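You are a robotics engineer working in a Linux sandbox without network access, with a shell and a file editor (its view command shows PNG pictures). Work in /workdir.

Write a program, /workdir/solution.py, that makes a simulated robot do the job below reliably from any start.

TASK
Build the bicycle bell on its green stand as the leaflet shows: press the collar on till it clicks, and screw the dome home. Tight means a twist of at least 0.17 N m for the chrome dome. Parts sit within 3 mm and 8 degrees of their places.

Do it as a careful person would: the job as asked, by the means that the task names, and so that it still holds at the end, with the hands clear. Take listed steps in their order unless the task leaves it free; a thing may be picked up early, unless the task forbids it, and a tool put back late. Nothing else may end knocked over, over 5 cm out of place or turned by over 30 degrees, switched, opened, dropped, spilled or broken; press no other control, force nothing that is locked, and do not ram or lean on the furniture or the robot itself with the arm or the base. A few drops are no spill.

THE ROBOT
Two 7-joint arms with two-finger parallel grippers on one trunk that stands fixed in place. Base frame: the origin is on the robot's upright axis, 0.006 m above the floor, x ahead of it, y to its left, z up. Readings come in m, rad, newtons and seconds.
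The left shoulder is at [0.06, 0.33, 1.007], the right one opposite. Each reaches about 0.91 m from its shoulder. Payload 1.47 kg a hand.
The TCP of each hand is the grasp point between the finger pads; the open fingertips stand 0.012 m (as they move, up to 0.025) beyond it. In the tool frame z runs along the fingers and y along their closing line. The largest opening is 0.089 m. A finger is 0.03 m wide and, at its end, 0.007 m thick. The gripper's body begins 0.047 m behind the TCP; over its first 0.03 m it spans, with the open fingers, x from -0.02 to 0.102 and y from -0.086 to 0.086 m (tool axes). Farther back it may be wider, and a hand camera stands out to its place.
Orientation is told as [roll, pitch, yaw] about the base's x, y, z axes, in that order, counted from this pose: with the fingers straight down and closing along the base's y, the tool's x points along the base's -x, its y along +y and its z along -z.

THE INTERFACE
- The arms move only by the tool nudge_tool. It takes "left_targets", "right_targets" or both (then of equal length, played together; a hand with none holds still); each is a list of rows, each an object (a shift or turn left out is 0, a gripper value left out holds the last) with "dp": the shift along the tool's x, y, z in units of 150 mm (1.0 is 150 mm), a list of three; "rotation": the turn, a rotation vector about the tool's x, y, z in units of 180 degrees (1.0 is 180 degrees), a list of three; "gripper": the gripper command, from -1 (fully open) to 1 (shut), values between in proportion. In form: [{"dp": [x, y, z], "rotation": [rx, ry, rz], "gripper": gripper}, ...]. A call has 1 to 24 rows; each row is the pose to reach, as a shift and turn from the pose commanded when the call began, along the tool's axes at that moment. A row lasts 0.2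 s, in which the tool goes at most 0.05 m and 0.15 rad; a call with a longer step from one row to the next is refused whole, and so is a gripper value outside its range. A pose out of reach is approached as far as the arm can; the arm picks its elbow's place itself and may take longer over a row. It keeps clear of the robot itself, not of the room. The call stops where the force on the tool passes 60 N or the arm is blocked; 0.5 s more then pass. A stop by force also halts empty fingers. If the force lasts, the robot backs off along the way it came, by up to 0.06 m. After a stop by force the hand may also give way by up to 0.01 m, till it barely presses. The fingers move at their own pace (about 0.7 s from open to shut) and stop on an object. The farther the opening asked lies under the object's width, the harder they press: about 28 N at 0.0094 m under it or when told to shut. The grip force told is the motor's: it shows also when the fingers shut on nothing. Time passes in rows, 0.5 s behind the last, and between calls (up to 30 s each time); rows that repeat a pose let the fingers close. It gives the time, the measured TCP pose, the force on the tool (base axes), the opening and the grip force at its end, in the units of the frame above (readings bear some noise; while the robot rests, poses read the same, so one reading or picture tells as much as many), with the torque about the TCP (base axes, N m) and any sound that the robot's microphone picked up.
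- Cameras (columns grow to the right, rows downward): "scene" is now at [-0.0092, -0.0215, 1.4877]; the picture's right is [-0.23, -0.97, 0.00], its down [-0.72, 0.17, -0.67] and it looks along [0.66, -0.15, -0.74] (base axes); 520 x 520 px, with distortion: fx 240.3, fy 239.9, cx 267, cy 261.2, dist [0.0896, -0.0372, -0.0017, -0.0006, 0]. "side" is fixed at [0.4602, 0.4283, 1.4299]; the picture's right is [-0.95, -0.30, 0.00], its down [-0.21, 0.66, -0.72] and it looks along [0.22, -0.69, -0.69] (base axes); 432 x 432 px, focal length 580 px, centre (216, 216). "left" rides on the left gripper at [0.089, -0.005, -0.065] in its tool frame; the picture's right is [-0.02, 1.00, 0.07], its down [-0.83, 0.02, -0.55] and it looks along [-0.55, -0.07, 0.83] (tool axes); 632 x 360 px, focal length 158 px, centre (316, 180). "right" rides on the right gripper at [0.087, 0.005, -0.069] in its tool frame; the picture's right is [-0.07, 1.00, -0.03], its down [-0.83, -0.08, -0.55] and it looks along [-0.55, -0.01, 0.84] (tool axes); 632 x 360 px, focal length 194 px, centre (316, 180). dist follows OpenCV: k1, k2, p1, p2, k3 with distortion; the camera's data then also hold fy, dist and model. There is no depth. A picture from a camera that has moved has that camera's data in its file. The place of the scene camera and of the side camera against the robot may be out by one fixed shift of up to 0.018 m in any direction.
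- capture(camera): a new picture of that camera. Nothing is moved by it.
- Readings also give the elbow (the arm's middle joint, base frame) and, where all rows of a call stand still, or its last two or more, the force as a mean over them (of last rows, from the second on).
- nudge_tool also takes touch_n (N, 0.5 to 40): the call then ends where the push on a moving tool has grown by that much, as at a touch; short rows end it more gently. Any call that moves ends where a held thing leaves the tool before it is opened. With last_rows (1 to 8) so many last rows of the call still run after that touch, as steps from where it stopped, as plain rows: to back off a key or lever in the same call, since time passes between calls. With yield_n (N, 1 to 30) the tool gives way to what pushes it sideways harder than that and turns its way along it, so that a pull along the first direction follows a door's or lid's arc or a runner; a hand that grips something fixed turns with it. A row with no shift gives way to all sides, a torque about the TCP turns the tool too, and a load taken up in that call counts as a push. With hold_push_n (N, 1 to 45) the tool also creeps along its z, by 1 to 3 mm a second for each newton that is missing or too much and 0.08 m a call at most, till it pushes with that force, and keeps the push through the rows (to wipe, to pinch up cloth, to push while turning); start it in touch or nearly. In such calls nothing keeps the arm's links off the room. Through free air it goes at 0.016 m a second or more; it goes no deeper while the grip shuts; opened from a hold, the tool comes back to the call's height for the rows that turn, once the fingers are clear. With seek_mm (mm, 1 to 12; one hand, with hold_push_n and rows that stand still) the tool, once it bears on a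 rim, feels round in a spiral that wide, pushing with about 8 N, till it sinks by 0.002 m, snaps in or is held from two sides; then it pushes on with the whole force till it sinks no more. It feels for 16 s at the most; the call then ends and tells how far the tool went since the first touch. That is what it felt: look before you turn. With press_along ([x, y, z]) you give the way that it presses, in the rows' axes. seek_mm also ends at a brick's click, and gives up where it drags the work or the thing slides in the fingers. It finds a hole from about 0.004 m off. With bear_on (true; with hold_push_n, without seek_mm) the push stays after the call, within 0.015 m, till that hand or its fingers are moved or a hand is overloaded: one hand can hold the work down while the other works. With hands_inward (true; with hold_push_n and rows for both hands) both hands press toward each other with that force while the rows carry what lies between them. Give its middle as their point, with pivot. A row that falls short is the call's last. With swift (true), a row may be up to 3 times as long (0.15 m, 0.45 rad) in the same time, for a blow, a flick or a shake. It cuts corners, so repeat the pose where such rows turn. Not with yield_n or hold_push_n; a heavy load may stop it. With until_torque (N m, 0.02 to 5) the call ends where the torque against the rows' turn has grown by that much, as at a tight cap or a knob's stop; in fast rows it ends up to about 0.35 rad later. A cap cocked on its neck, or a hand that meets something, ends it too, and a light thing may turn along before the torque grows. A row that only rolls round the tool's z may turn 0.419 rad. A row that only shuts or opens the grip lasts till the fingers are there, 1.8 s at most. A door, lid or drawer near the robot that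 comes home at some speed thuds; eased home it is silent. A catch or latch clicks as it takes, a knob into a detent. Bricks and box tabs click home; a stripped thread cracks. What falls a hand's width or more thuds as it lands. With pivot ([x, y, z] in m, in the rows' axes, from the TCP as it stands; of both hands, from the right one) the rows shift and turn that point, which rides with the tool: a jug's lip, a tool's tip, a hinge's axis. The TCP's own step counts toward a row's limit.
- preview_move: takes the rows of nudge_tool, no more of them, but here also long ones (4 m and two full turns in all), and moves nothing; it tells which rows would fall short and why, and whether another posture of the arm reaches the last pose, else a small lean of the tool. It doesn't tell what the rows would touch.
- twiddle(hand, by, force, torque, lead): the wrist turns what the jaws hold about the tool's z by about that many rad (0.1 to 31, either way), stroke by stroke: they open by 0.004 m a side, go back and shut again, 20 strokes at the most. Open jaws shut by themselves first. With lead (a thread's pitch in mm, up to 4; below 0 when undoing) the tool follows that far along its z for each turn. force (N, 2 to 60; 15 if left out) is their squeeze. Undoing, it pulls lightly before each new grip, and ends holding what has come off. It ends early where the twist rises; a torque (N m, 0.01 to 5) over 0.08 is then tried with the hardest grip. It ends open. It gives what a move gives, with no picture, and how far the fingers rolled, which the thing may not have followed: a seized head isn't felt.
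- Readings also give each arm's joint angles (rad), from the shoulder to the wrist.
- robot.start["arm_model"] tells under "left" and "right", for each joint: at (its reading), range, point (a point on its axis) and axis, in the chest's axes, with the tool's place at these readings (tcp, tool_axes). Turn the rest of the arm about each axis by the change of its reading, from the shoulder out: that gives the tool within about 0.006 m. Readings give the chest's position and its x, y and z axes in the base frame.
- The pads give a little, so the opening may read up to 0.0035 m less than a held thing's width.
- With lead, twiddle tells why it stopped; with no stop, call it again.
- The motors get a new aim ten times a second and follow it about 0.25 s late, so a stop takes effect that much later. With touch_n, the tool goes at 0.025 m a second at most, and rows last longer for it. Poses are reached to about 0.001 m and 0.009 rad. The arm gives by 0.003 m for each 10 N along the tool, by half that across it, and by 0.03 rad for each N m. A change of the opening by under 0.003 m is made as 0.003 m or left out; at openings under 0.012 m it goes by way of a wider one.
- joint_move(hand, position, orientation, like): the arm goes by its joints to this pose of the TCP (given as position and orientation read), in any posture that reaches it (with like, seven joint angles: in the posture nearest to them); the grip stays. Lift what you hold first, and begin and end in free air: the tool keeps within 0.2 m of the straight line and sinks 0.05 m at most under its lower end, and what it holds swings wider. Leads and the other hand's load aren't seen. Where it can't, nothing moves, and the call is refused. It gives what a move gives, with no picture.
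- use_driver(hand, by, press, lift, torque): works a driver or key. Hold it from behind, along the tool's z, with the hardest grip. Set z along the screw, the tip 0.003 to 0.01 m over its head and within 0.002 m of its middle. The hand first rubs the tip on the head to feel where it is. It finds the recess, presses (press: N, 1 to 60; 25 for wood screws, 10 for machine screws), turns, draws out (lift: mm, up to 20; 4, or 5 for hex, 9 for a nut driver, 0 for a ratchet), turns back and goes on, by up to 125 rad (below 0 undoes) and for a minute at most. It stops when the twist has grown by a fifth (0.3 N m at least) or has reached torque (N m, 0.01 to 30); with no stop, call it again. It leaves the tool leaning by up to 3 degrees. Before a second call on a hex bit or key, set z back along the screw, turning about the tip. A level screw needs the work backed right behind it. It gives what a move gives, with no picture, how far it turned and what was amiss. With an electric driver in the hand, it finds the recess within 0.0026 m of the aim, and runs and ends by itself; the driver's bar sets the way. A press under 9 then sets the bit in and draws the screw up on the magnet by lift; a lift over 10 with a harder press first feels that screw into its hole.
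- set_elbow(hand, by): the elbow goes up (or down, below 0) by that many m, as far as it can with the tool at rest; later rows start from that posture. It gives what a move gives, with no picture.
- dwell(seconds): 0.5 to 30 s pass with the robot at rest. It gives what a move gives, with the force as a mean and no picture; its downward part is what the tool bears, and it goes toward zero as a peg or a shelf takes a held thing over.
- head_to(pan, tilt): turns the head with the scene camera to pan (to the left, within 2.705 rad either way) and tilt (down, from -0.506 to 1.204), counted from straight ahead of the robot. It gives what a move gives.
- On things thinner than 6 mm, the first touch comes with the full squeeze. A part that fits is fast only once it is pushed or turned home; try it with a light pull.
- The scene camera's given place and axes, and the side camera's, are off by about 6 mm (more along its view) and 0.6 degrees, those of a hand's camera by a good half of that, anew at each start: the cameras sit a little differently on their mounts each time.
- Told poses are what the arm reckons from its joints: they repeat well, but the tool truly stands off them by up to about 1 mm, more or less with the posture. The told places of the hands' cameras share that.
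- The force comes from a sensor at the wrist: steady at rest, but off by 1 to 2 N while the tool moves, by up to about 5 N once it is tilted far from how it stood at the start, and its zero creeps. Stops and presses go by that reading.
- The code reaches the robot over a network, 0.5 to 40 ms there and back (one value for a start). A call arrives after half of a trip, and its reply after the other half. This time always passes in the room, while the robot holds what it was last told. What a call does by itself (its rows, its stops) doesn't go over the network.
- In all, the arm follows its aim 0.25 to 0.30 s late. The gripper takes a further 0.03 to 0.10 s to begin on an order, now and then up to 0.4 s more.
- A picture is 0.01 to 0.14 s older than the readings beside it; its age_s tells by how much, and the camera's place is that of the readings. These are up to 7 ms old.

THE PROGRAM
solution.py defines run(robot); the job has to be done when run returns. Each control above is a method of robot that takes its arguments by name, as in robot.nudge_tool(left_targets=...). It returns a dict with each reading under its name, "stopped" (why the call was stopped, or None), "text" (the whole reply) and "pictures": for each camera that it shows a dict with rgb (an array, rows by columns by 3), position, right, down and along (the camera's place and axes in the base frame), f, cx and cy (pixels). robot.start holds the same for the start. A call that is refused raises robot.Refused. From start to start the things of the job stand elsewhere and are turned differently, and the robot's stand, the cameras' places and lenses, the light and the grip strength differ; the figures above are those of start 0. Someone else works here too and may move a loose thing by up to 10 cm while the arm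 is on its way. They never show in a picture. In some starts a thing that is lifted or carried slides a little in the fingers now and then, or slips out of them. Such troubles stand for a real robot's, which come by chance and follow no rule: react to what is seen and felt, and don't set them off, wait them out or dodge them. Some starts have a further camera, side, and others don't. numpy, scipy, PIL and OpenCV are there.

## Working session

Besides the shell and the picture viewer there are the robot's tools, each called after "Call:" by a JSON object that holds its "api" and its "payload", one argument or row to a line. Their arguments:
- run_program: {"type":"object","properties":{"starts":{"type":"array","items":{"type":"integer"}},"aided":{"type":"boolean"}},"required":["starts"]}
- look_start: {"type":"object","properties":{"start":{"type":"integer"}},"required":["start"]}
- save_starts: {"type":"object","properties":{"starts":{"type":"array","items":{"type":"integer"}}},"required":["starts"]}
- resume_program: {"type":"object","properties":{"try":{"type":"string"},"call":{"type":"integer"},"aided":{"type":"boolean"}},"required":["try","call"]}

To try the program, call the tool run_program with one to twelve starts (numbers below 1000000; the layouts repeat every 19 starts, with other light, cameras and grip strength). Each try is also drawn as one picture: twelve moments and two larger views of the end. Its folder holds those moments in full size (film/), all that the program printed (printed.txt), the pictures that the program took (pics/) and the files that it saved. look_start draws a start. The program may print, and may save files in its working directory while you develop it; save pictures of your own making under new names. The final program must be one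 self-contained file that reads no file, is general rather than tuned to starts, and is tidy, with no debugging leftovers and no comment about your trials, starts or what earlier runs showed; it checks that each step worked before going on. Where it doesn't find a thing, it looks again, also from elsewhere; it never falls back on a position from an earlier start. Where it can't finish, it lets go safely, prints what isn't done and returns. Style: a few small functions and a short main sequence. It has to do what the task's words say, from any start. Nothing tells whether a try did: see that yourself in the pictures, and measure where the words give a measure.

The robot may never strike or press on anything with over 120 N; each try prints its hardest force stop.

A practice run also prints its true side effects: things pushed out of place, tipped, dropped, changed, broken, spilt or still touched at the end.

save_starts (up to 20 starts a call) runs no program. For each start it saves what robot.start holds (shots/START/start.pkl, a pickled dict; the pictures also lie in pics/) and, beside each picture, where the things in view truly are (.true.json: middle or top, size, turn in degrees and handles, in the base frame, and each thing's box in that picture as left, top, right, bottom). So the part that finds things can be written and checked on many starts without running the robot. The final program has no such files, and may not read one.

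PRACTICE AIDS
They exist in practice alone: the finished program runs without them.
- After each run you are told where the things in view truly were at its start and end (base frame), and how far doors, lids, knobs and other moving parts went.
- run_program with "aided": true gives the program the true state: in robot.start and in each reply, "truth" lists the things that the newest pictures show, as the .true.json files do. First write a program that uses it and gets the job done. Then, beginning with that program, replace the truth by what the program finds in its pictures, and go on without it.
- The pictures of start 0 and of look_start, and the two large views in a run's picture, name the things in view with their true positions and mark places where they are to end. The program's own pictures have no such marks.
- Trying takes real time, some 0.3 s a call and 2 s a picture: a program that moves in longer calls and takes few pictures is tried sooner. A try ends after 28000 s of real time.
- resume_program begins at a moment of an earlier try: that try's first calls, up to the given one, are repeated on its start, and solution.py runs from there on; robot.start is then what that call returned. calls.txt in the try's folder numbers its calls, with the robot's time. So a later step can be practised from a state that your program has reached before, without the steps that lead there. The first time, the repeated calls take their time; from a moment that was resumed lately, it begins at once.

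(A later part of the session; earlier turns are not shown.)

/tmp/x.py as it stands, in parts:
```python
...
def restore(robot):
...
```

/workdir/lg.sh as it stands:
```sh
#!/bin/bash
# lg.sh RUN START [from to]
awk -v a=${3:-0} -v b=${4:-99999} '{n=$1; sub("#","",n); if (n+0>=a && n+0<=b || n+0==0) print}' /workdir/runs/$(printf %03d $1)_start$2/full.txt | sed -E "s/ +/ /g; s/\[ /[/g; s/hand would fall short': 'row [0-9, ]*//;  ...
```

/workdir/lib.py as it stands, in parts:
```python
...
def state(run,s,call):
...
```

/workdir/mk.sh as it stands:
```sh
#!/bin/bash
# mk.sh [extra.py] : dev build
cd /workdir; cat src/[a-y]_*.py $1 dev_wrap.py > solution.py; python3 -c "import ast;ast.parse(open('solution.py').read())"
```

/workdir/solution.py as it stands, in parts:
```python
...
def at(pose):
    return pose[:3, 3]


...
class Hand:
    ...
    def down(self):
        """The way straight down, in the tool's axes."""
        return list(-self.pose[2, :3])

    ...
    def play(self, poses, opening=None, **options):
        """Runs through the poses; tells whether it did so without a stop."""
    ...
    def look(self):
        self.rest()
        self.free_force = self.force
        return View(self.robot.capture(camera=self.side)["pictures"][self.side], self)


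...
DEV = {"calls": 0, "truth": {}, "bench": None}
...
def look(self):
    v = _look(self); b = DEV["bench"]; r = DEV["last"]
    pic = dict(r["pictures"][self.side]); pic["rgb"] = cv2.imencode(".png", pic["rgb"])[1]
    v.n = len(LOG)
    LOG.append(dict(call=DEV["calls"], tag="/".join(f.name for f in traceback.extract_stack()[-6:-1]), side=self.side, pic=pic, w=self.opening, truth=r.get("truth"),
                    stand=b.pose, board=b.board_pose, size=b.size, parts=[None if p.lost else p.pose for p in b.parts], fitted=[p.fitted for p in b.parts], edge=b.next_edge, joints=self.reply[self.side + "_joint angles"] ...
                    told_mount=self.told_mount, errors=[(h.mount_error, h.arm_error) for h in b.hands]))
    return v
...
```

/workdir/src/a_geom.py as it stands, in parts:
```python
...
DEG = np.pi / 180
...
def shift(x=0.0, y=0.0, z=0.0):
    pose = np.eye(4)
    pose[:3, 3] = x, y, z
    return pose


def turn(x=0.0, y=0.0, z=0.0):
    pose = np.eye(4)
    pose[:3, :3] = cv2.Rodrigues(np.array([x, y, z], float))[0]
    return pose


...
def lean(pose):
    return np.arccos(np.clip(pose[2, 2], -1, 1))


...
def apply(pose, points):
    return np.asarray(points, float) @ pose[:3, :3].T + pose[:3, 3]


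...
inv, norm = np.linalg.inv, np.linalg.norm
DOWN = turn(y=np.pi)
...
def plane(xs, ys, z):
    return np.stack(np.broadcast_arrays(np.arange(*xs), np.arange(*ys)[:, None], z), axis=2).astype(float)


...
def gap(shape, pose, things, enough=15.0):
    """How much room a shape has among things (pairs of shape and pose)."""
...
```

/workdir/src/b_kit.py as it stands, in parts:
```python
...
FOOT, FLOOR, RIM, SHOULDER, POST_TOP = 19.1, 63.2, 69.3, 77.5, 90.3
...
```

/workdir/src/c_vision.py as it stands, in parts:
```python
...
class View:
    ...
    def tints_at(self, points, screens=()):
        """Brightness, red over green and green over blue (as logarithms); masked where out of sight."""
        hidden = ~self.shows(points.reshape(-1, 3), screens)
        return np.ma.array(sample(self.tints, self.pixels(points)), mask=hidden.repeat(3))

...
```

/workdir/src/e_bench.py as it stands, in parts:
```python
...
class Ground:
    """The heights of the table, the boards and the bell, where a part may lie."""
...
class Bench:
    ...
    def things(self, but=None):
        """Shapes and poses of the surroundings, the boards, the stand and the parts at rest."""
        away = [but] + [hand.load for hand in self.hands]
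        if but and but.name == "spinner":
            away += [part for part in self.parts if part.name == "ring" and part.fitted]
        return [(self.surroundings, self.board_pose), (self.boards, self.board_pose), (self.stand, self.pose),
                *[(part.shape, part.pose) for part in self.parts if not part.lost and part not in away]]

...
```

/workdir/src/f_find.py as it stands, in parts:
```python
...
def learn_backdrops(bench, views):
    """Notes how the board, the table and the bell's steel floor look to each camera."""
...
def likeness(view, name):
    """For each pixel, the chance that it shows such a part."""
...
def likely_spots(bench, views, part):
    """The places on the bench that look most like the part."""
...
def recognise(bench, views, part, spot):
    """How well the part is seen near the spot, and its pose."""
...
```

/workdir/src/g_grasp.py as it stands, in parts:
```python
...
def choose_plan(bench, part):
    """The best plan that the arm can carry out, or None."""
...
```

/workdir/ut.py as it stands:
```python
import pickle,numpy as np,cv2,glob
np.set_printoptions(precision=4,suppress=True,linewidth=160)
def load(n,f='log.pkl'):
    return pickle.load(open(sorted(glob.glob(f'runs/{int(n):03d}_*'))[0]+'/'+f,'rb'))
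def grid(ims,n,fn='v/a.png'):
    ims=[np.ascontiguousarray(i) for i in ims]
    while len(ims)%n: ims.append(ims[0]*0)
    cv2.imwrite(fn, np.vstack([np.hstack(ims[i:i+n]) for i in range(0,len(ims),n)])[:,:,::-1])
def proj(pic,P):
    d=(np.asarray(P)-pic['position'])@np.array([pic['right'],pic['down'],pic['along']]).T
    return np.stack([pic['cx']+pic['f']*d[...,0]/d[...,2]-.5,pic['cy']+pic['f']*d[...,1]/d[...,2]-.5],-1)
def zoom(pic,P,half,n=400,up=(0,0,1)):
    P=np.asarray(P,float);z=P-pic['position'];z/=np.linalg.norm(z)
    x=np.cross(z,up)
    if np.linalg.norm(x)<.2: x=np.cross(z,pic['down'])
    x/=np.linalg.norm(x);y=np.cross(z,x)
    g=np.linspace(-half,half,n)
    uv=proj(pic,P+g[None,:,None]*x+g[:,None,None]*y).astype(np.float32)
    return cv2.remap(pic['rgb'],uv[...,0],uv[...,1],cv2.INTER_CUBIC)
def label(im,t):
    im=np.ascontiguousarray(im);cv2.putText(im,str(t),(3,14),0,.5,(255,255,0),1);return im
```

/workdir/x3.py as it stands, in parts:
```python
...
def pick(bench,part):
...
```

```bash
cd /workdir && W=190 ./lg.sh 29 40 510 530; W=190 ./lg.sh 29 40 738 | grep -v "touch c\|: touch\|lifted" | awk '/twist/{printf "%s/%s ", $3, $7; next} {print}'; cat > /tmp/tt.py <<'E'
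import sys,pickle,numpy as np
L=pickle.load(open(f'/workdir/runs/{int(sys.argv[1]):03d}_start{sys.argv[2]}/log.pkl','rb'))
a,b=int(sys.argv[3]),int(sys.argv[4]);names=sys.argv[5:]
last=None
for v in L['views']:
    if a<=v['call']<=b:
        S=np.linalg.inv(v['stand']);h=np.degrees(np.arctan2(v['stand'][1,0],v['stand'][0,0]))
        T=[t for t in v['truth'] or [] if any(n in t['name'] for n in names)]
        key=[(t['name'],t['centre'],t['tilt']) for t in T]
        if key!=last and T:
            print(v['call'],'; '.join('%s %s y%d t%d'%(t['name'].split()[-1],(S@[*(1000*np.array(t['centre'])),1])[:3].round().astype(int),(t.get('yaw',t.get('turn',0))-h+180)%360-180,t['tilt']) for t in T)); last=key
E
cp /tmp/tt.py tt.py; python3 tt.py 29 40 490 900 spinner dome "thumb" striker | cut -c1-200 | head -20
```

```text
#510 stand 0.53 1 [-0.24 -0.25] 0.4
#510 in hand [0.57 0.12 0.44 0.45 0.41 0.2 ] [0.11 0.06 0.2 ]
#510 held [0.3 -0.1 86.9] lean 0 | true d [0. -0.5 -0.4] tilt 0
 #516 nudge_tool row 3: touch {} 
 #517 nudge_tool row 4: touch {} 
#517 lowered [0.95 0.52 4.23] [0.7 -0.6 1. ]
#530 stand 0.56 1 [-0.79 -0.65] 0.62
#530 lever [-0.11 0.68 -0.42] 6.51
#530 review dome [0.18 0.16 0.17 0.16 0.13 0.1 0.09] [-0.99 0.25 -0.69] 1.27 [1.1 -1.4 63.2] lean 0 | true d [-64.6 -25.9 -63.8] tilt 180
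Trouble: the dome is not on its pin
The bell is built.
Trouble: the dome is not on its pin
10.67/-23.73 10.66/-25.39 #742 closed 53.6 53.65 [0.9 -3. 0.6]
48.15/-1.22 27.5/-2.93 37.31/-4.19 27.62/-5.4 47.45/-6.94 8.15/-8.2 46.74/-9.92 36.42/-10.9 36.99/-12.22 36.35/-13.93 37.21/-15.14 37.26/-16.34 37.24/-17.54 36.82/-19.26 36.2/-20.41 6.02/-21.61 15.87/-23.5 36.53/-24.71 #763 closed 53.6 53.65 [1.7 -0.7 2.5]
30.03/-1.56 30.28/-2.71 20.73/-4.31 20.72/] 30.78/-6.89 10.06/-8.55 9.86/-9.7 20.13/-11.42 30.47/-12.62 20.54/-14.05 20.54/-15.66 40.75/-17.03 20.82/-18.23 30.13/-19.95 30.4/-21.21 30.75/] 21.13/-24.02 21.07/-25.22 #784 eased [0.48 0.12 0.63] [0.3 -2.2 1.6] 0.0 [-0.09 0.04 -0. ]
#785 up [-0.22 0.52 4.43] [0.6 -2.1 -1.5]
#800 stand 0.55 1 [1.02 -0.62] -0.19
#800 lever [-0.55 0.17 0.11] -0.39
#800 review dome [0.59 0.57 0.47 0.24 0.18 0.14 0.13] [-0.05 0.04 1.37] 0.22 [2.4 0.5 65.3] lean 1 | true d [-0.2 -0.5 0.1] tilt 0
#809 confirm dome 0.52 [1.1 0.3 64. ] lean 0 | true d [-0.2 -1.7 1.5] tilt 0
#815 closed 53.6 53.65 [0.5 -0.6 0.9]
#816 stroke 848.76 [-2. -0.9 5.1] 60.0 -90.0
#820 closed 53.6 53.65 [0.8 -0.2 0.8]
#821 stroke 848.26 [0.6 -0.5 3.1] 40.0 -89.94
#825 closed 53.6 53.65 [0.3 -0.7 0.8]
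#826 stroke 848.56 [2.4 -1. 3.4] 50.0 -89.94
#830 closed 53.6 53.65 [0.4 -0.4 0.8]
#831 stroke 848.46 [0.2 -0.7 3.3] 50.0 -89.94
#835 closed 53.6 53.65 [0.3 -0.7 0.9]
#836 stroke 848.36 [0.4 -0.5 3.2] 60.0 -89.71
#840 closed 53.6 53.65 [0.5 -0.5 0.7]
 #841 nudge_tool row 13: the torque grew by the amount asked; the commanded pose is {} 
#841 stroke 848.46 [0.5 -0.9 1. ] -70.0 -86.62
#844 bearing [(21, (-32, 30, 62, -80)), (20, (0, 15, 62, -80)), (20, (-32, 15, 62, -80)), (19, (0, 30, 62, -80))]
#851 bears [0.26 -0.76 0.22] [-6.2 2.9 14.7] 0.0 [1.13 0.02 0.4 ]
#852 closed 53.6 53.65 [-0.2 -2.9 2.1]
102.87/] 113.13/-2.19 133.14/-3.1 143.39/-4.42 152.53/-5.11 142.25/-6.03 172.01/-6.83 181.86/-7.69 181.56/-8.6 181.93/-9.24 191.81/-9.92 211.83/-10.61 191.56/-11.24 221.71/-12.1 222.2/-12.73 231.9/-13.42 231.86/-14.05 251.68/-14.56 #872 eased [0.46 -0.76 0.62] [1.3 -3.4 1. ] 0.0 [0.44 0.13 0.19]
#873 up [0.46 -0.16 3.02] [0.7 -1.8 -1.4]
#888 stand 0.55 1 [0.3 -0.63] -0.03
#888 lever [-0.38 0.03 0.11] -1.39
#888 review dome [0.63 0.58 0.44 0.26 0.19 0.14 0.13] [-0.05 0.14 0.42] -0.16 [2.9 0.9 64.4] lean 0 | true d [-0.5 -0.9 0.1] tilt 0
The bell is built.
490 lever [ -9 -21  67] y0 t0; spinner [ 0  0 67] y0 t0; ring [-16  -1  72] y-9 t0; ring [16 -1 72] y-165 t0; dome [136  13  10] y-154 t0
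510 lever [ -9 -21  67] y0 t0; spinner [ 0  0 67] y0 t0; ring [-16  -1  72] y-9 t0; ring [16 -1 72] y-165 t0; dome [ 0  0 97] y-148 t0
523 lever [ -8 -20  67] y-9 t0; spinner [ 1 -1 67] y-58 t0; ring [-6 12 72] y-71 t0; ring [  8 -14  72] y139 t0; dome [ 35 -62  10] y66 t180
565 lever [ -9 -20  67] y-1 t0; spinner [ 1  1 67] y-58 t0; ring [-7 13 72] y-72 t0; ring [  8 -14  72] y138 t0; dome [ 34 -62  10] y65 t180
630 lever [ -9 -20  67] y-1 t0; spinner [ 1  0 67] y-58 t0; ring [-7 12 72] y-72 t0; ring [  8 -14  72] y138 t0; dome [-44 -18 143] y-70 t12
633 lever [ -9 -20  67] y-1 t0; spinner [ 1  0 67] y-58 t0; ring [-7 12 72] y-72 t0; ring [  8 -14  72] y138 t0; dome [-29   4 153] y-152 t25
644 lever [ -9 -20  67] y-1 t0; spinner [ 0  0 67] y-58 t0; ring [-7 12 72] y-72 t0; ring [  7 -14  72] y138 t0; dome [-120  -13   10] y-14 t0
667 lever [ -9 -20  67] y-1 t0; spinner [ 0  0 67] y-58 t0; ring [-7 12 72] y-72 t0; ring [  7 -14  72] y138 t0; dome [ 1 -1 97] y-24 t0
680 lever [ -8 -21  67] y-1 t0; spinner [ 2 -1 67] y-60 t0; ring [-6 13 72] y-73 t0; ring [  9 -15  72] y137 t0; dome [ 2 -1 76] y-25 t0
793 lever [ -8 -19  67] y-1 t0; spinner [ 1  1 67] y-60 t0; ring [-8 16 72] y-73 t0; ring [  9 -12  72] y136 t0; dome [ 1  1 76] y-19 t0
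881 lever [ -8 -21  67] y-1 t0; spinner [ 1  1 67] y-60 t0; ring [-8 15 72] y-73 t0; ring [  8 -13  72] y137 t0; dome [ 1  0 75] y149 t0
```

```bash
cd /workdir && W=200 ./lg.sh 29 41 | grep -v "touch c\|: touch\|twist\|stand\|lifted" | awk '/confirm spinner/{f=1} f' | head -32; echo -----; W=200 ./lg.sh 29 48 | grep -v "twist\|stand\|cannot be seen" | head -50
```

```text
#232 confirm spinner 0.6 [-46.2 -106.3 -10. ] lean 32 | true d [-0.2 -0.1 0.6] tilt 32
#232 push spinner right [-11.5 -19.92 0. ] 0.0
#256 confirm spinner 0.66 [-45.6 -119.8 -5.7] lean 90 | true d [-0.9 -0.3 0.2] tilt 90
#257 plan spinner left interim w 45.98 59.98 tilt [-18. 59.] ends 12 at [-131. -16. 5.] yaw 30 grip [-9. -0. 24.] room 1.22
#261 hover 0.64 True [-0.48 0.08 -0. ]
#267 closed 44.5 45.98 [0.4 -1.2 2.4]
#274 set down -0.04 [0.8 0.2 1.7]
 #279 nudge_tool {'left hand out of reach, approached as far as the arm can': 'row 17 (row 17: the arm is stretched; short by 0.004 m and 0.122 rad)'} [array([0.1, 1.3, -0.5, 0.4, -2.6, -1.4, 1.2])]
 #285 nudge_tool {'left hand out of reach, approached as far as the arm can': 'row 4 (row 4: joint 6, 7 at its end ; short by 0.005 m and 0.087 rad)'} [array([0.7, 1.5, -1.6, 1.1, -1.6, -1.7, 3.1])]
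Trouble: the left hand did not get through (out of reach)
 #288 nudge_tool {'left hand out of reach, approached as far as the arm can': 'row 2 (row 2: joint 6, 7 at its end ; short by 0.028 m and 0.122 rad)'} [array([0.7, 1.5, -1.6, 1.3, -1.7, -1.7, 3.1])]
Trouble: the left hand did not get through (out of reach)
 #291 nudge_tool {'left hand out of reach, approached as far as the arm can': 'row 1 (row 1: joint 6, 7 at its end ; short by 0.018 m and 0.07 rad)'} [array([0.8, 1.4, -1.6, 1.3, -1.7, -1.7, 3.1])]
Trouble: the left hand did not get through (out of reach)
 #294 nudge_tool {'left hand out of reach, approached as far as the arm can': 'row 1 (row 1: joint 6, 7 at its end ; short by 0.018 m and 0.07 rad)'} [array([0.8, 1.4, -1.6, 1.4, -1.7, -1.7, 3.1])]
Trouble: the left hand did not get through (out of reach)
 #298 nudge_tool {'left hand out of reach, approached as far as the arm can': 'row 14 (row 14: joint 6 at its end ; short by 0.004 m and 0.07 rad)'} [array([0.3, 1.4, -1.3, 0.4, -1.9, -1.6, 1.6])]
Trouble: the left hand did not get through (out of reach)
 #301 nudge_tool {'left hand out of reach, approached as far as the arm can': 'row 18 (row 18: joint 6, 7 at its end ; short by 0.014 m and 0.14 rad)'} [array([0.7, 1. , -1.6, 1.5, -2.1, -1.7, 3.1])]
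Trouble: the left hand did not get through (out of reach)
 #304 nudge_tool {'left hand out of reach, approached as far as the arm can': 'row 1 (row 1: joint 6, 7 at its end ; short by 0.012 m and 0.122 rad)'} [array([0.7, 1. , -1.6, 1.5, -2.1, -1.6, 3.1])]
Trouble: the left hand did not get through (out of reach)
 #307 nudge_tool {'left hand out of reach, approached as far as the arm can': 'row 1 (row 1: joint 6, 7 at its end ; short by 0.012 m and 0.122 rad)'} [array([0.7, 1. , -1.6, 1.5, -2.1, -1.6, 3.1])]
Trouble: the left hand did not get through (out of reach)
 #311 nudge_tool {'left hand out of reach, approached as far as the arm can': 'row 14 (row 14: joint 6 at its end ; short by 0.003 m and 0.07 rad)'} [array([0.2, 1.4, -1.2, 0.4, -2. , -1.5, 1.6])]
Trouble: the left hand did not get through (out of reach)
 #314 nudge_tool {'left hand out of reach, approached as far as the arm can': 'row 18 (row 18: joint 6, 7 at its end ; short by 0.014 m and 0.14 rad)'} [array([0.7, 1. , -1.6, 1.5, -2.1, -1.6, 3.1])]
Trouble: the left hand did not get through (out of reach)
 #317 nudge_tool {'left hand out of reach, approached as far as the arm can': 'row 1 (row 1: joint 6, 7 at its end ; short by 0.012 m and 0.122 rad)'} [array([0.7, 1. , -1.6, 1.5, -2.1, -1.6, 3.1])]
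Trouble: the left hand did not get through (out of reach)
 #320 nudge_tool {'left hand out of reach, approached as far as the arm can': 'row 1 (row 1: joint 6, 7 at its end ; short by 0.012 m and 0.122 rad)'} [array([0.7, 1. , -1.7, 1.5, -2.1, -1.6, 3.1])]
Trouble: the left hand did not get through (out of reach)
-----
#61 kit 0.7 [636.54 -175.42 755.1 ] [-0.86 -0.21 0.73] 1.05 14 [0.74 -0.13 -3.54 0.14 -0.49 -0.14 -0.15 0.14 -0.22 2.48 -2.16 0.84 -0.17 0.07 0.18 0.15 -0.14 0.22]
#80 edge -263.0 [0.21 -0.05 -0. ] -0.15
#80 search dome [0.63] [226.8 21. -0. ] lean 0 | true d [-0.7 -0.6 0. ] tilt 0
#80 search lever [0.64] [157.8 -83.9 -0.1] lean 0 | true d [-1.3 3.6 -0.1] tilt 0
#80 search spinner [0.7] [55.9 -98.7 -0.2] lean 0 | true d [0. 0.3 0. ] tilt 0
#80 search cog [0.6] [-91.6 -42.8 5.2] lean 0 | true d [-0.4 0.2 0.3] tilt 0
#80 search collar [0.71] [91.3 32.3 6.1] lean 0 | true d [-0.1 0.9 -0.2] tilt 0
#80 search spring [0.55] [-91. 37.6 6.3] lean 0 | true d [0.7 0.6 0.3] tilt 0
#80 search ring [0.53] [91.2 -48.1 8.6] lean 0 | true d [-0.3 -0. 0.1] tilt 0
#80 search ring [0.48] [145.1 -48.2 8.6] lean 0 | true d [0.1 0.3 0.1] tilt 0
#91 confirm lever 0.73 [157.5 -83.9 -0. ] lean 0 | true d [-1.3 3.3 -0.1] tilt 0
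#92 plan lever right FIT w 2.27 16.27 tilt [-0. 0.] ends 0 at [-2. -19. 67.] yaw 126 grip [0. 33. 32.] room 4
#97 hover 0.57 True [0.06 0.05 0. ]
#103 closed 2.3 2.27 [-0.2 0.5 0.1]
#104 lifted 2.3 [-0.1 0.1 -0.3]
 #106 nudge_tool row 7: the held thing left the tool; the commanded pose is now the {} 
Trouble: the lever slipped out of the fingers
 #107 dwell {'heard': 'thud'} 
#125 search lever [0.24 0.34 0.23 0.15] [46. 16.7 55.7] lean 91 | true d [-79.2 -12.9 -43.6] tilt 90
#135 confirm lever 0.25 [45.9 15.6 30.4] lean 102 | true d [-69.6 -15.3 -22.5] tilt 90
#135 search lever [0.26 0.32 0.18 0.15] [43.7 19. 57.2] lean 94 | true d [-81.5 -14.2 -44.3] tilt 90
#144 confirm lever 0.27 [46.5 -5.9 24.4] lean 90 | true d [-61. -17.1 -19.1] tilt 90
Trouble: the lever cannot be taken where it lies
#162 search lever [0.36 0.2 0.19 0.15] [44.1 15.6 56.6] lean 96 | true d [-78.8 -14.1 -43.6] tilt 90
#172 confirm lever 0.25 [33.1 21.3 60.9] lean 112 | true d [-74. -15.6 -45. ] tilt 90
#172 search lever [0.26 0.2 0.2 0.18] [42.3 -3.9 21.3] lean 12 | true d [-62.2 -11.7 -26.1] tilt 90
#181 confirm lever 0.34 [48. -5.1 25.2] lean 96 | true d [-61.3 -15.6 -19.4] tilt 90
Trouble: the lever cannot be taken where it lies
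#200 search lever [0.44 0.2 0.17 0.15] [48.1 10.3 31.1] lean 92 | true d [-64. -14.7 -24.1] tilt 90
Not done: lever, spring, cog, spinner, ring, ring, collar, dome
```

```bash
cd /workdir && python3 tt.py 29 48 60 260 spinner thumb | head; cat show.py; python3 show.py 29 48 108 125; cat lib.py
```

```text
61 lever [151 -92  12] y16 t0; spinner [  56 -100   12] y53 t0
115 lever [ 67 -55   6] y88 t90; spinner [  56 -293 -747] y47 t90
# show.py RUN START from to [part] [half] : logged views with beliefs
from lib import *
import sys
a=sys.argv;b,V=views(a[1],a[2]);W=[v for v in V if int(a[3])<=v.r['call']<=int(a[4])]
ims=[]
for v in W:
    if len(a)>5:
        i=int(a[5]);p=b.parts[i];T=v.tool@v.r['grip'] if v.r['load']==i else v.r['parts'][i]
        if T is None: continue
        ims.append(label(draw(v,[(p.shape,T)] if len(a)<8 else [],apply(T,p.shape.middle),float(a[6]) if len(a)>6 else 35,360),f"{v.r['call']} {v.tag.split('/')[-1]}"))
    else: ims.append(label(cv2.resize(v.rgb,None,fx=.8,fy=.8,interpolation=cv2.INTER_AREA),f"{v.r['call']} {v.hand.side} {v.tag.split('/')[-1]}"))
grid(ims,min(len(ims),4 if len(a)>5 else 3))
import glob as _g
for _f in sorted(_g.glob('/workdir/src/[a-y]_*.py')): exec(compile(open(_f).read(),_f,'exec'))
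def say(*a): print(*[round(float(x), 2) if isinstance(x, (float, np.floating)) else x for x in a])
def check(*p): return ''
from ut import load,grid,label
import pickle,time
np.set_printoptions(precision=2,suppress=True,linewidth=170)
class FakeRobot:
    def __init__(s,n): s.start=pickle.load(open(f'/workdir/shots/{n}/start.pkl','rb')) if isinstance(n,int) else n
def draw(v,items,P,half,n=450,gamma=.75,screens=()):
    eye=at(v.camera);z=unit(P-eye);x=unit(np.cross(z,UP if abs(z[2])<.97 else v.camera[:3,1]));y=np.cross(z,x);g=np.linspace(-half,half,n)
    im=cv2.remap(v.rgb,v.pixels(P+g[None,:,None]*x+g[:,None,None]*y).astype(np.float32),None,cv2.INTER_CUBIC)
    im=(255*(im/255.)**gamma).astype(np.uint8)
    for (shape,T),col in zip(items,itertools.cycle([(0,255,0),(255,255,0),(0,255,255),(255,0,255)])):
        pts,_,_=v.outline(shape,T,screens);d=apply(T,pts)-eye;d=d*(norm(P-eye)/(d@z))[:,None]
        for a,b in (np.stack([d@x,d@y],1)/half+1)/2*(n-1):
            if 0<a<n and 0<b<n: cv2.circle(im,(int(a*16),int(b*16)),12,col,-1,cv2.LINE_AA,4)
    return im
def old_views(n,start=0):
    R=FakeRobot(start);H={s:Hand(R,s) for s in('left','right')};V=[]
    for r in load(n):
        h=H[r['side']];h.opening=r['w']*1000;v=View(r['pic'],h);v.tag=r['tag'];v.truth=r['truth'];V.append(v)
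    return H,V
def views(n,start=None):
    d=sorted(_g.glob(f'/workdir/runs/{int(n):03d}_start{"*" if start is None else start}'))[0];L=pickle.load(open(d+'/log.pkl','rb'))
    b=Bench(FakeRobot(L['start']));b.set_kit(L['stand'],L['size']);b.board_pose=L['board']
    for h,e in zip(b.hands,L['errors']): h.mount_error,h.arm_error=e
    V=[]
    for i,r in enumerate(L['views']):
        h=b.hands[r['side']=='right'];h.opening=r['w'];h.told_mount=r['told_mount'];p=dict(r['pic']);p['rgb']=cv2.imdecode(p['rgb'],1);v=View(p,h);v.r=r;v.tag=r['tag'];v.n=i;V.append(v)
    b.L=L
    return b,V
def beliefs(b,v):
    r=v.r;it=[(b.stand,r['stand'])]
    it+=[(p.shape,v.tool@r['grip'] if i==r['load'] else T) for i,(p,T) in enumerate(zip(b.parts,r['parts'])) if T is not None]
    return it
def sub(f,a,b):
    s=open(f).read(); assert a in s,(f,a); open(f,'w').write(s.replace(a,b))
def starts(n): return sorted(int(d.split('start')[1]) for d in _g.glob(f'/workdir/runs/{int(n):03d}_*'))
NAMES={'lever':'thumb lever','spring':'lever spring','cog':'cog','spinner':'spinner','ring':'striker ring','collar':'collar','dome':'chrome dome'}
def truth_of(b,part):
    return min(b.L['truth'][NAMES[part.name]],key=lambda t:t['centre'][2]-.01*t['centre'][1])
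def true_pose(b,part):
    t=truth_of(b,part);R=turn(z=(t['yaw']+(35.8 if part.name=='lever' else 0))*DEG)
    return shift(*1000*np.array(t['centre'])-apply(R,part.shape.middle))@R
def state(run,s,call):
    b,V=views(run,s);v=[v for v in V if v.r['call']>=call][0];r=v.r
    b.pose,b.board_pose=r['stand'],r['board']
    for p,T,f in zip(b.parts,r['parts'],r['fitted']): p.lost=T is None;p.pose=np.eye(4) if T is None else T;p.fitted=f
    b.set_next_edge(r['edge'])
    for h in b.hands: h.can_follow=lambda *a:True;h.pose=h.home
    b.park=lambda **k:None
    return b,V
```

View /workdir/v/a.png

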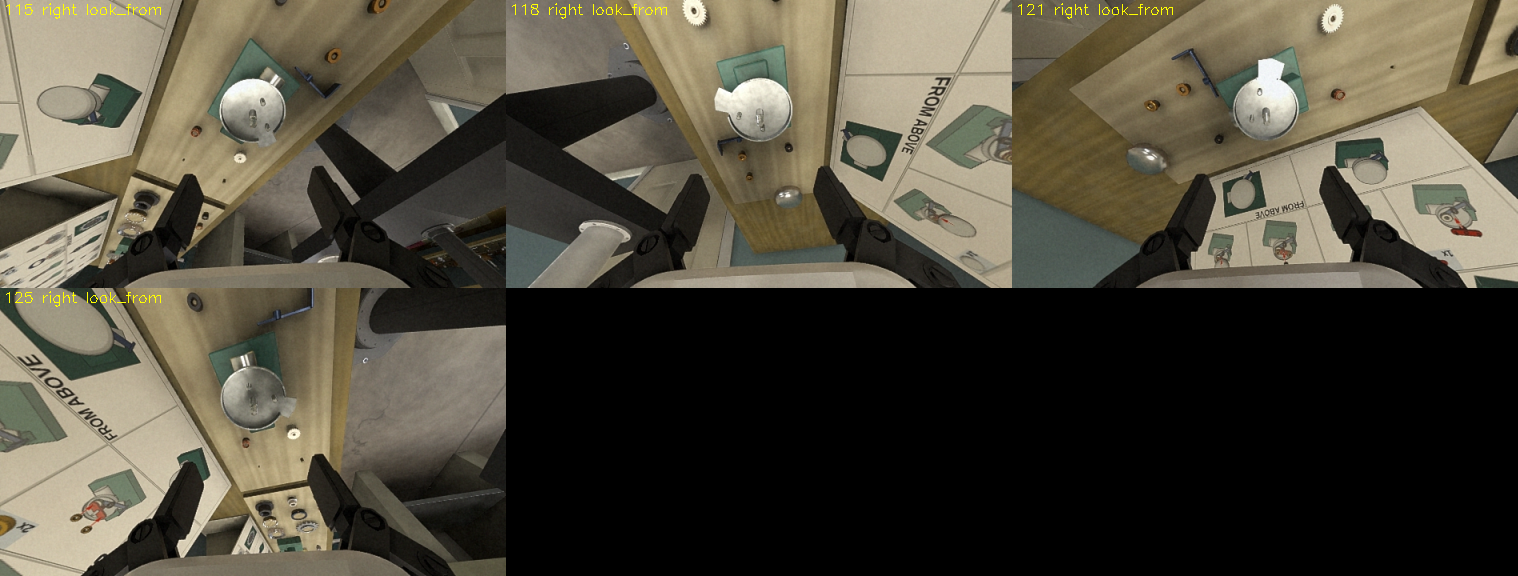

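```bash
cd /workdir && cat > t28.py <<'E'
from lib import *
b,V=state(29,48,115);n=[v.n for v in V if 'survey' in v.tag][0];learn_backdrops(b,V[:n]);p=b.parts[0]
print([h.backdrops for h in b.hands])
W=[v for v in V if 108<=v.r['call']<=125]
p.pose=b.pose@shift(50,-40,70)
S=inv(b.pose)
print([apply(S,s).round() for s in likely_spots(b,W,p)])
ims=[]
for v in W[:3]:
    ims.append(v.rgb[:260,130:500]);
for v in W[:3]:
    ims.append(np.repeat((255*likeness(v,'lever')[:260,130:500,None]).clip(0,255).astype(np.uint8),3,2))
grid(ims,3)
q,T=recognise(b,W,p,apply(b.pose,(67,-55,6)));print(q,apply(S@T,p.shape.middle),lean(T)/DEG)
for v in W:
    board,table,steel=v.hand.backdrops;grey = board + (0, 0.8, 0.8) * (steel - board)
    print(np.median(v.tints_at(apply(T,p.flesh)).data,0)-grey, np.median(v.tints_at(apply(b.pose,plane((-40,40,4),(28,34,2),20))).data.reshape(-1,3),0)-grey)
E
python3 t28.py
```

```text
[[array([4.94, 0.08, 0.26], dtype=float32), array([4.48, 0.14, 0.46], dtype=float32), array([ 4.89, -0.01,  0.11], dtype=float32)], [array([4.94, 0.09, 0.26], dtype=float32), array([4.44, 0.14, 0.48], dtype=float32), array([4.94, 0.02, 0.09], dtype=float32)]]
[array([ 36., -26.,  26.]), array([34., 24., 26.]), array([-38., -26.,  26.]), array([-34.,  28.,  26.])]
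0.6323745164224759 [ 68.   -51.67   5.05] 86.6629002353843
[-0.8  -0.08 -0.22] [-0.27 -0.21  0.02]
[-1.13 -0.03 -0.14] [ 0.25 -0.03 -0.04]
[-0.86 -0.09 -0.24] [ 0.14 -0.01 -0.04]
[-0.67 -0.1  -0.26] [ 0.01 -0.02 -0.02]
```

View /workdir/v/a.png

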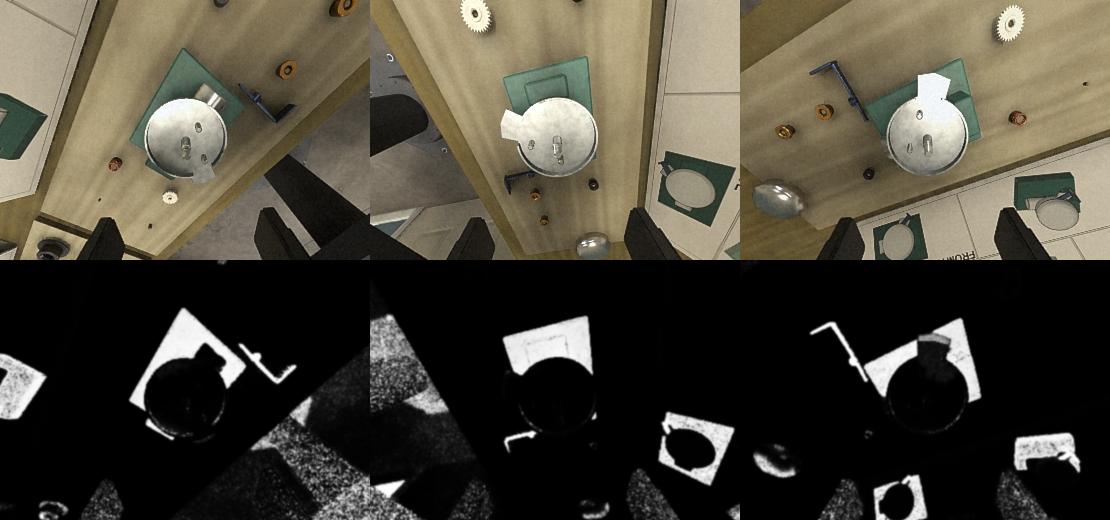

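```bash
cd /workdir && W=200 ./lg.sh 29 56 | grep -v "twist" | awk '/confirm spinner/{f=1} f' | head -75; python3 tt.py 29 56 200 560 spinner striker | head -20
```

```text
#267 confirm spinner 0.7 [-208.5 -127.4 -11.6] lean 0 | true d [0.5 -0.2 -0.8] tilt 0
#270 plan spinner right FIT w 11.35 25.35 tilt [-0. -0.] ends 0 at [0. -0. 60.] yaw -180 grip [0. 0. 34.] room 4
#274 hover 0.73 True [-0.48 -0.15 0. ]
#280 closed 11.5 11.35 [0.5 -0.6 1. ]
#281 lifted 11.5 [-0.3 0.1 0.1]
 #283 nudge_tool row 15: the held thing left the tool; the commanded pose is now th {} 
Trouble: the spinner slipped out of the fingers
#309 stand 0.64 1 [0.12 -0.03] 0.01
#309 edge -274.0 [0.82 -0.03 -0. ] -0.12
#309 search spinner [0.62] [-129.8 -12.8 11.1] lean 123 | true d [-0.3 0.2 0.9] tilt 123
#319 confirm spinner 0.72 [-129.9 -12.1 11.1] lean 121 | true d [-0.8 0.1 0.5] tilt 123
#320 plan spinner left interim w 43.9 57.9 tilt [6. -18.] ends 97 at [-122. -69. 9.] yaw 90 grip [11. 0. 15.] room 1.18
#324 hover 0.63 True [-0.39 -0.15 0. ]
#330 closed 42.3 43.9 [-0.4 -0.1 0.1]
#331 lifted 42.3 [0.4 -0.3 -0.1]
#336 set down 0.22 [0. 0.4 0.2]
#349 confirm spinner 0.61 [-122.2 -67.5 4. ] lean 81 | true d [-0.7 0.2 0.1] tilt 81
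#352 plan spinner right interim w 43.9 57.9 tilt [-7. 59.] ends 15 at [-122. -17. 1.] yaw 90 grip [-15. 0. 24.] room 1.38
#357 hover 0.5 True [-0.64 -0.04 -0. ]
#363 closed 42.3 43.9 [0.7 -0.5 0.5]
#364 lifted 42.3 [0. 0.2 -0.2]
#370 set down -0.9 [1. -0.9 0.5]
#382 confirm spinner 0.72 [-122.8 -16.1 -0.1] lean 0 | true d [0.3 0.7 -0.3] tilt 0
#383 plan spinner right FIT w 11.35 25.35 tilt [-0. -0.] ends 0 at [-0. 0. 60.] yaw 180 grip [0. 0. 34.] room 4
#387 hover 0.7 True [-0.13 -0.09 -0. ]
#393 closed 11.5 11.35 [0.3 -0.6 0.8]
#394 lifted 11.5 [-0.2 0. -0.1]
#399 stand 0.65 1 [-0.14 -0.5 ] 0.02
#399 in hand [0.7 0.21 0.52 0.52 0.48 0.26] [0.2 -0.06 0.22]
#399 held [-0.4 0.1 90.7] lean 1 | true d [-0. 0.2 -0. ] tilt 0
 #405 nudge_tool row 5: touch {} 
 #406 nudge_tool row 7: touch {} 
#406 blocked [0.59 -0.17 13.07] [0.5 -0.6 1.1]
 #407 nudge_tool row 3: it sank and bears again, or is held from two sides; the com {'the right tool went since the first touch': [-0.0009, 0.0012, -0.0137]} 
#407 lowered [-0.41 0.93 -0.63] [0.8 -0.7 1. ]
#420 stand 0.7 1 [0.05 0.36] -0.11
#420 lever [-0.17 -0.18 -0.3 ] 0.57
#420 review spinner [0.6 0.55 0.49 0.24 0.16 0.11 0.1 0.08 0.07 0.06] [-0.16 -0.2 -0.52] 0.09 [-1.1 -0.2 59.3] lean 0 | true d [0.3 0.3 0.3] tilt 0
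#429 confirm ring 0.6 [129.1 -43.5 7.8] lean 0 | true d [-0. 0.3 -0.2] tilt 0
#430 plan ring right FIT w 12.68 26.68 tilt [0. -1.] ends 0 at [-17. -0. 73.] yaw -180 grip [0. 0. 25.] room 2.11
#435 hover 0.55 True [0.37 0.89 -0. ]
#441 closed 12.9 12.68 [1.2 -0.4 0.8]
#442 lifted 12.9 [0. -0.2 -0.4]
 #444 nudge_tool row 13: the held thing left the tool; the commanded pose is now th {} 
Trouble: the ring slipped out of the fingers
#464 stand 0.66 1 [0.04 -0.06] 0.07
#464 search ring [0.47] [11.3 -11.1 64.3] lean 46 | true d [-0.4 0.9 -1.1] tilt 135
#473 confirm ring 0.54 [11.4 -11.4 63.6] lean 40 | true d [-0.2 0.8 -0.5] tilt 135
Trouble: the ring cannot be taken where it lies
#492 stand 0.67 1 [-0.05 -0.03] -0.02
#492 search ring [0.64] [81.1 -43.8 7.8] lean 0 | true d [1. 0.4 -0.1] tilt 0
#502 confirm ring 0.6 [81.1 -43.7 7.8] lean 0 | true d [0.9 0.4 -0.2] tilt 0
#503 plan ring right FIT w 12.68 26.68 tilt [-0. 0.] ends 0 at [-17. -0. 73.] yaw 0 grip [0. -0. 25.] room 1.96
#508 hover 0.61 True [0.16 -0.47 0. ]
#514 closed 12.9 12.68 [0.8 -0.4 1. ]
#515 lifted 12.9 [0.1 0.2 0. ]
#520 stand 0.59 1 [0.01 0.24] 0.17
#520 in hand [0.64 0.3 0.33 0.49 0.43 0.34] [-0.12 0. -0.13]
#520 held [-17. 0.1 83.1] lean 0 | true d [-0.5 0.6 -0.5] tilt 0
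#524 lowered [-0.11 -0.33 -0.28] [0.8 -0.5 0.8]
#536 stand 0.69 1 [0.06 0.06] -0.19
#536 lever [0.13 -0.11 -0.3 ] 0.1
#536 spinner [-0.04 -0.12 -0.52] -1.9
#536 review ring [0.17 0.11 0.08] [0.18 -0.08 -0.38] -0.12 [-17.2 0.4 72.5] lean 0 | true d [-0.7 0.4 -12.9] tilt 0
Trouble: the ring is not on its pin
#555 stand 0.67 1 [-0.09 -0.12] 0.01
#555 search ring [0.46] [11.2 -11.3 64.4] lean 45 | true d [-0.2 0.7 -1.2] tilt 136
#564 confirm ring 0.47 [11.5 -11.7 64.4] lean 46 | true d [0.3 0.9 -1.2] tilt 136
Trouble: the ring cannot be taken where it lies
#583 stand 0.66 1 [0.05 -0.05] 0.07
#583 search ring [0.44 0.2 0.17 0.21] [11.2 -11.6 64.4] lean 48 | true d [0.1 0.9 -1.1] tilt 136
#592 confirm ring 0.52 [11.8 -14.6 67. ] lean 133 | true d [0.3 0.9 -1.1] tilt 136
Trouble: the ring cannot be taken where it lies
#611 stand 0.67 1 [0.14 0.1 ] -0.06
#611 search ring [0.45] [11.1 -11.2 64.4] lean 47 | true d [-0.3 0.7 -1.2] tilt 136
205 spinner [-208 -127   -2] y-24 t0; ring [ 82 -43  10] y172 t0; ring [130 -44  10] y2 t0
293 spinner [-127  -21    7] y11 t123; ring [ 81 -43  10] y172 t0; ring [130 -44  10] y2 t0
342 spinner [-121  -78    6] y0 t81; ring [ 81 -43  10] y172 t0; ring [130 -44  10] y2 t0
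376 spinner [-123  -16   10] y-177 t0; ring [ 81 -43  10] y172 t0; ring [130 -44  10] y2 t0
399 spinner [  0   0 101] y179 t0; ring [ 81 -43  10] y172 t0; ring [130 -44  10] y2 t0
413 spinner [-1  0 70] y179 t0; ring [ 81 -43  10] y172 t0; ring [129 -44  10] y2 t0
454 spinner [-1  0 70] y-91 t0; ring [ 82 -43  10] y173 t0; ring [ 12 -13  65] y1 t135
520 spinner [-1  0 70] y-92 t0; ring [-17   0  85] y172 t0; ring [ 12 -13  65] y0 t135
530 spinner [-1  0 70] y-89 t0; ring [-17   0  62] y-179 t0; ring [ 12 -13  65] y1 t136
```

```bash
cd /workdir && cat sl.py; for r in 22 25 29; do python3 sl.py $r; done 2>&1 | cut -c1-200
```

```text
# sl.py RUN : in-hand true offsets (tool axes) at each look while holding
from lib import *
import sys
for s in starts(sys.argv[1]):
    try: b,V=views(sys.argv[1],s)
    except Exception: continue
    txt=open(f'runs/{int(sys.argv[1]):03d}_start{s}/full.txt').read().splitlines()
    lost=[(int(l.split()[0][1:]),l.split('row')[1].split()[0],'thud' in l) for l in txt if 'left the tool' in l and '#' in l]
    ev=[(c,f'LOST row {r} {"thud" if t else ""}') for c,r,t in lost];last=None
    for v in V:
        i=v.r['load']
        if i is None or not v.r['truth']: last=None;continue
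        p=b.parts[i];m=apply(v.tool@v.r['grip'],p.shape.middle)
        T=[t for t in v.r['truth'] if t['name']==NAMES[p.name]]
        if not T: continue
        t=min(T,key=lambda t:norm(1000*np.array(t['centre'])-m));d=apply(inv(v.tool),1000*np.array(t['centre']))
        if last is None: last=d;ev.append((v.r['call'],f'\n  {p.name}@{v.r["call"]}'))
        else: ev.append((v.r['call'],f"{(d-last).round(0).astype(int)}t{t['tilt']}" if norm(d-last)>1.5 else '.'))
    print('start',s,' '.join(e for c,e in sorted(ev)))
start 1 
  lever@234 
  spring@281 
  cog@327 
  spinner@372 
  ring@420 
  ring@463 
  collar@508 
  dome@578
start 2 
  lever@110 
  spring@156 
  cog@201 
  spinner@245 
  ring@293 
  ring@337 
  collar@381 
  dome@454
start 3 
  lever@110 
  spring@156 
  cog@245 
  spinner@355 
  ring@403 
  ring@450 
  collar@527 
  dome@640
start 4 
  lever@107 
  spring@154 LOST row 6  
  cog@250 
  spinner@337 
  ring@389 
  ring@472 
  collar@515
start 5 
  lever@110 
  spring@158 
  cog@202 
  spinner@248 
  ring@298 
  ring@341 
  collar@395 
  dome@463
start 7 
  lever@107
start 9 
  lever@106 
  spring@202 
  cog@247 
  spinner@292 
  ring@343 
  ring@386 
  collar@430 
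  dome@504
start 10 
  lever@109 
  spring@154 
  cog@199 
  spinner@243 
  ring@293 
  ring@336 
  collar@380 
  dome@452
start 0 
  lever@87 
  spring@134 
  cog@179 
  spinner@226 
  ring@275 
  ring@319 
  collar@362 
  dome@432
start 4 
  lever@86 LOST row 4  
  spring@184 
  cog@229 
  spinner@277 
  ring@403 
  ring@450 
  collar@494 
  dome@624
start 6 LOST row 8  
  lever@199 
  spring@249 
  cog@293 
  spinner@340 
  ring@390 
  ring@437 
  collar@480 
  dome@590
start 7 
  lever@85 
  spring@134 
  cog@180 
  spinner@224 
  ring@271 
  ring@315 
  collar@358 
  dome@423
start 8 
  lever@86 
  spring@134 
  cog@177 
  spinner@221 
  ring@272 
  ring@317 
  collar@361 LOST row 5 thud 
  dome@571 [-1  1  1]t179 [-2 -1  1]t179 
  dome@621 . . 
  dome@672 . . 
  dome@723 . . 
  dome@795 . [ 1 -1  0]t180 
  dome@845 [-1  0  1]t180 . 
  dome@896 . . 
  dome@947 . . 
  dome@997 . . 
  dome@1045 . . LOST row 6 
start 11 
  lever@89 
  spring@137 
  cog@183 
  spinner@329 
  ring@377 
  ring@422 
  collar@475 
  dome@548
start 12 
  lever@85 
  spring@134 
  cog@179 
  spinner@224 
  ring@270 LOST row 4  
  ring@344 
  collar@387 
  dome@457 
  dome@603
start 14 
  lever@87 
  spring@137 
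  cog@181 
  spinner@229 
  ring@277 
  ring@321 
  collar@364 
  dome@436
start 39 
  lever@140 
  spring@187 
  cog@233 
  spinner@280 
  ring@329 
  ring@372 
  collar@416 LOST row 1  
  dome@571
start 40 
  lever@138 
  spring@183 
  cog@230 
  spinner@275 
  ring@323 
  ring@365 
  collar@408 
  dome@510 
  dome@630 [ 0 -1 -1]t25 
  dome@667
start 41 
  lever@110 
  spring@158 
  cog@203
start 43 LOST row 10  
  lever@158 
  spring@205 
  cog@250 
  spinner@297 
  ring@348 
  ring@390 
  collar@435 LOST row 4  
  dome@556
start 46 LOST row 7  
  lever@201 
  spring@247 
  cog@293 
  spinner@339 
  ring@387 
  ring@435 
  collar@488 
  dome@589
start 47 
start 48 LOST row 7 
start 51 
  lever@109 
  spring@157 
  cog@204 
  spinner@254 
  ring@303 
  ring@345 
  collar@389 
  dome@460
start 53 
  lever@110 
  spring@157 
  cog@202 
  spinner@247 
  ring@296 
  ring@338 
  collar@381 
  dome@453
start 54 
  lever@173 
  spring@220 
  cog@266 
  spinner@316 
  ring@364 
  ring@407 
  collar@449 
  dome@515
start 55 
  lever@110 
  spring@158 LOST row 3  
  cog@232 
  spinner@376 
  ring@423 
  ring@466 
  collar@512 
  dome@624
start 56 
  lever@149 
  spring@194 
  cog@239 LOST row 15  
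  spinner@399 LOST row 13  
  ring@520
```

```bash
cd /workdir && cat > t29.py <<'E'
from lib import *
import sys
say=lambda *a:None
b,V=state(29,56,454);del V
rng=np.random.default_rng(1)
idx=int(sys.argv[1]);side=len(sys.argv)>2;p=b.parts[idx]
def setk(k):
    for i,q in enumerate(b.parts):
        q.fitted=i<k;q.lost=i>=k and q is not p
        if i<k:q.pose=b.pose@q.seat
    b.ground=Ground(b)
for n in range(16):
    setk(idx)
    while True:
        x,y=rng.uniform(-22,22,2)
        p.pose=b.pose@shift(x,y,FLOOR*b.size)
        if side: p.pose=p.pose@shift(z=p.shape.sparse[:,0].max())@turn(z=rng.uniform(0,6.3))@turn(x=np.pi/2)@shift(*-p.shape.middle)
        if np.hypot(x,y)<20.5*b.size and gap(p.shape,shift(z=1)@p.pose,b.things(p))>0:break
    out=[]
    for k in range(idx,-1,-1):
        setk(k);t=time.time();pl=choose_plan(b,p)
        out.append(f"{k}:{'-' if not pl else 'F' if pl.fits else 'i%d'%(lean(pl.pick@DOWN)/DEG)}({time.time()-t:.0f}s)")
        if pl:break
    print(round(x),round(y),*out,flush=True)
E
(timeout 560 python3 t29.py 4 > /tmp/a.txt &) ; timeout 560 python3 t29.py 6 > /tmp/b.txt; paste /tmp/a.txt /tmp/b.txt | column -t -s$'\t'
```

```text
bash: column: command not found
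```

```bash
cat /tmp/a.txt; echo; cat /tmp/b.txt
```

```text
plan collar right FIT w 11.35 16.35 tilt [24. 24.] ends 0 at [ 0. -0. 74.] yaw 120 grip [-11.  -0.  28.] room 0.47
-7 13 6:-(87s) 5:-(86s) 4:-(89s) 3:F(104s)
```

```bash
cd /workdir
for d in runs/02[589]_*; do awk -v d=$d '/ kit /{s=$0; sub(/.*\] \[[^]]*\] /,"",s); split(s,a," "); size=a[1]} / held /{h=$0; sub(/.*lean/,"lean",h)} / lowered /{l=$0} /review dome/{if(l!=""){r=$0; sub(/.*review dome \[[^]]*\]/,"",r); sub(/\].*/,"]",r); print substr(d,6), size, h, l, r; l=""}}' $d/full.txt; done | tr -s ' ' | cut -c1-170
```

```text
025_start0 1.05 lean 0 | true d [ 0.2 0.5 -0. ] tilt 3 #439 lowered [-0.25 -0.04 2.11] [-0.6 0.6 -1. ] [-0.24 0.17 1.98]
025_start11 1.01 lean 0 | true d [-0.3 -0.5 0.1] tilt 0 #555 lowered [ 0.03 -0.08 2.64] [-1. -1.7 0.3] [-0.04 0.32 1.74]
025_start12 0.94 lean 1 | true d [ 2. -0.3 5.1] tilt 14 #463 lowered [0.08 0.38 0.26] [-1.3 -0.8 4.3] [ 0.19 -0.6 0.85]
025_start12 0.94 lean 1 | true d [ 0.2 -1.5 1.5] tilt 8 #609 lowered [0.02 0.25 3.94] [ 0. -0.5 0.8] [0.51 0.04 0.6 ]
025_start14 1.05 lean 2 | true d [-0.2 0.2 0.6] tilt 2 #442 lowered [ 0.09 -0.33 3.02] [ 1.5 0. -2.3] [-0.13 0.16 2.53]
025_start4 1.06 lean 0 | true d [-0.5 0.7 -0.3] tilt 0 #630 lowered [-0.11 0.09 3.25] [ 0.8 -1.3 -0.8] [-0.64 0.01 1.81]
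025_start6 0.93 lean 1 | true d [ 0.3 0.7 -0.3] tilt 1 #596 lowered [-0.06 0.47 2.2 ] [ 0.4 -0.7 0.9] [0.2 0.28 1.95]
025_start7 0.92 lean 0 | true d [ 0.3 -0.5 0.3] tilt 0 #429 lowered [-0.23 0.22 1.96] [-1.2 -0.3 -0.4] [0.13 0.01 1.88]
028_start8 lean 1 | true d [ 0.2 -0.7 1.3] tilt 0 #88 lowered [-0.26 0.11 2.83] [ 0.9 -0.3 0.4] [0.08 0.1 2.19]
029_start39 0.97 lean 11 | true d [1.7 0.5 1.1] tilt 13 #580 lowered [0.95 0.12 3.14] [ 1. -0.2 1.5] [ 1.02 -0.06 -0.3 ]
029_start40 0.91 lean 0 | true d [ 0. -0.5 -0.4] tilt 0 #517 lowered [0.95 0.52 4.23] [ 0.7 -0.6 1. ] [-0.99 0.25 -0.69]
029_start40 0.91 lean 0 | true d [-0.9 -0.5 -0.7] tilt 0 #674 lowered [-0.24 -0.72 2.18] [ 0.7 -0.9 0.8] [ 0.01 -0.06 1.85]
029_start43 1.01 lean 1 | true d [ 0. 0.2 -0.9] tilt 0 #565 lowered [0.44 0.08 2.95] [ 1.3 0.3 -0.6] [0. 0.07 2.08]
029_start46 1.03 lean 1 | true d [ 0.6 -0.2 0.5] tilt 0 #598 lowered [-0.37 -0.27 3.07] [ 2.5 -2.9 0.5] [0.18 0.14 3.05]
029_start51 0.98 lean 1 | true d [-1.2 0.9 0.6] tilt 1 #467 lowered [-0.4 -0.38 3.59] [-0.8 -1.7 -0.7] [-0.18 0.08 3.31]
029_start53 1.04 lean 1 | true d [ 0.1 -0.3 0.3] tilt 1 #462 lowered [-0.13 -0.66 2.32] [-0.2 -0.4 0.5] [0.03 0.1 2.31]
029_start54 1.0 lean 1 | true d [-0.3 0.1 -0.2] tilt 0 #524 lowered [0.18 0.1 2.73] [0.9 0.7 0.5] [-0.18 0.54 2.19]
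029_start55 0.94 lean 2 | true d [-0.6 0.5 -0.3] tilt 1 #631 lowered [ 0.44 -0.17 3.55] [0.5 0.4 0.1] [0.07 0.1 3.14]
```

```bash
cd /workdir && python3 st.py 29 40 510 > /tmp/x.py && cat >> /tmp/x.py <<'E'

def run(robot):
    bench = restore(robot); hand = bench.hands[1]
    def rep(tag):
        hand.look(); T={t['name']:t for t in DEV['last']['truth']}
        d=T.get('chrome dome'); c=T.get('collar') or T.get('spinner')
        print('built', tag, at(hand.pose), hand.force, d and c and (1000*(np.array(d['centre'])-c['centre']), d['tilt']))
    rep('before')
    for _ in range(2):
        t=hand.reply['t']
        hand.play([hand.pose] * 3, hold_push_n=5, seek_mm=4, press_along=hand.down())
        print('built', hand.reply['stopped'], hand.reply.get('the right tool went since the first touch'), round(hand.reply['t']-t))
        rep('after')
E
./mk.sh /tmp/x.py; sed -i 's/\[-500:\]/[-900:]/' solution.py
```

```text
(no output)
```

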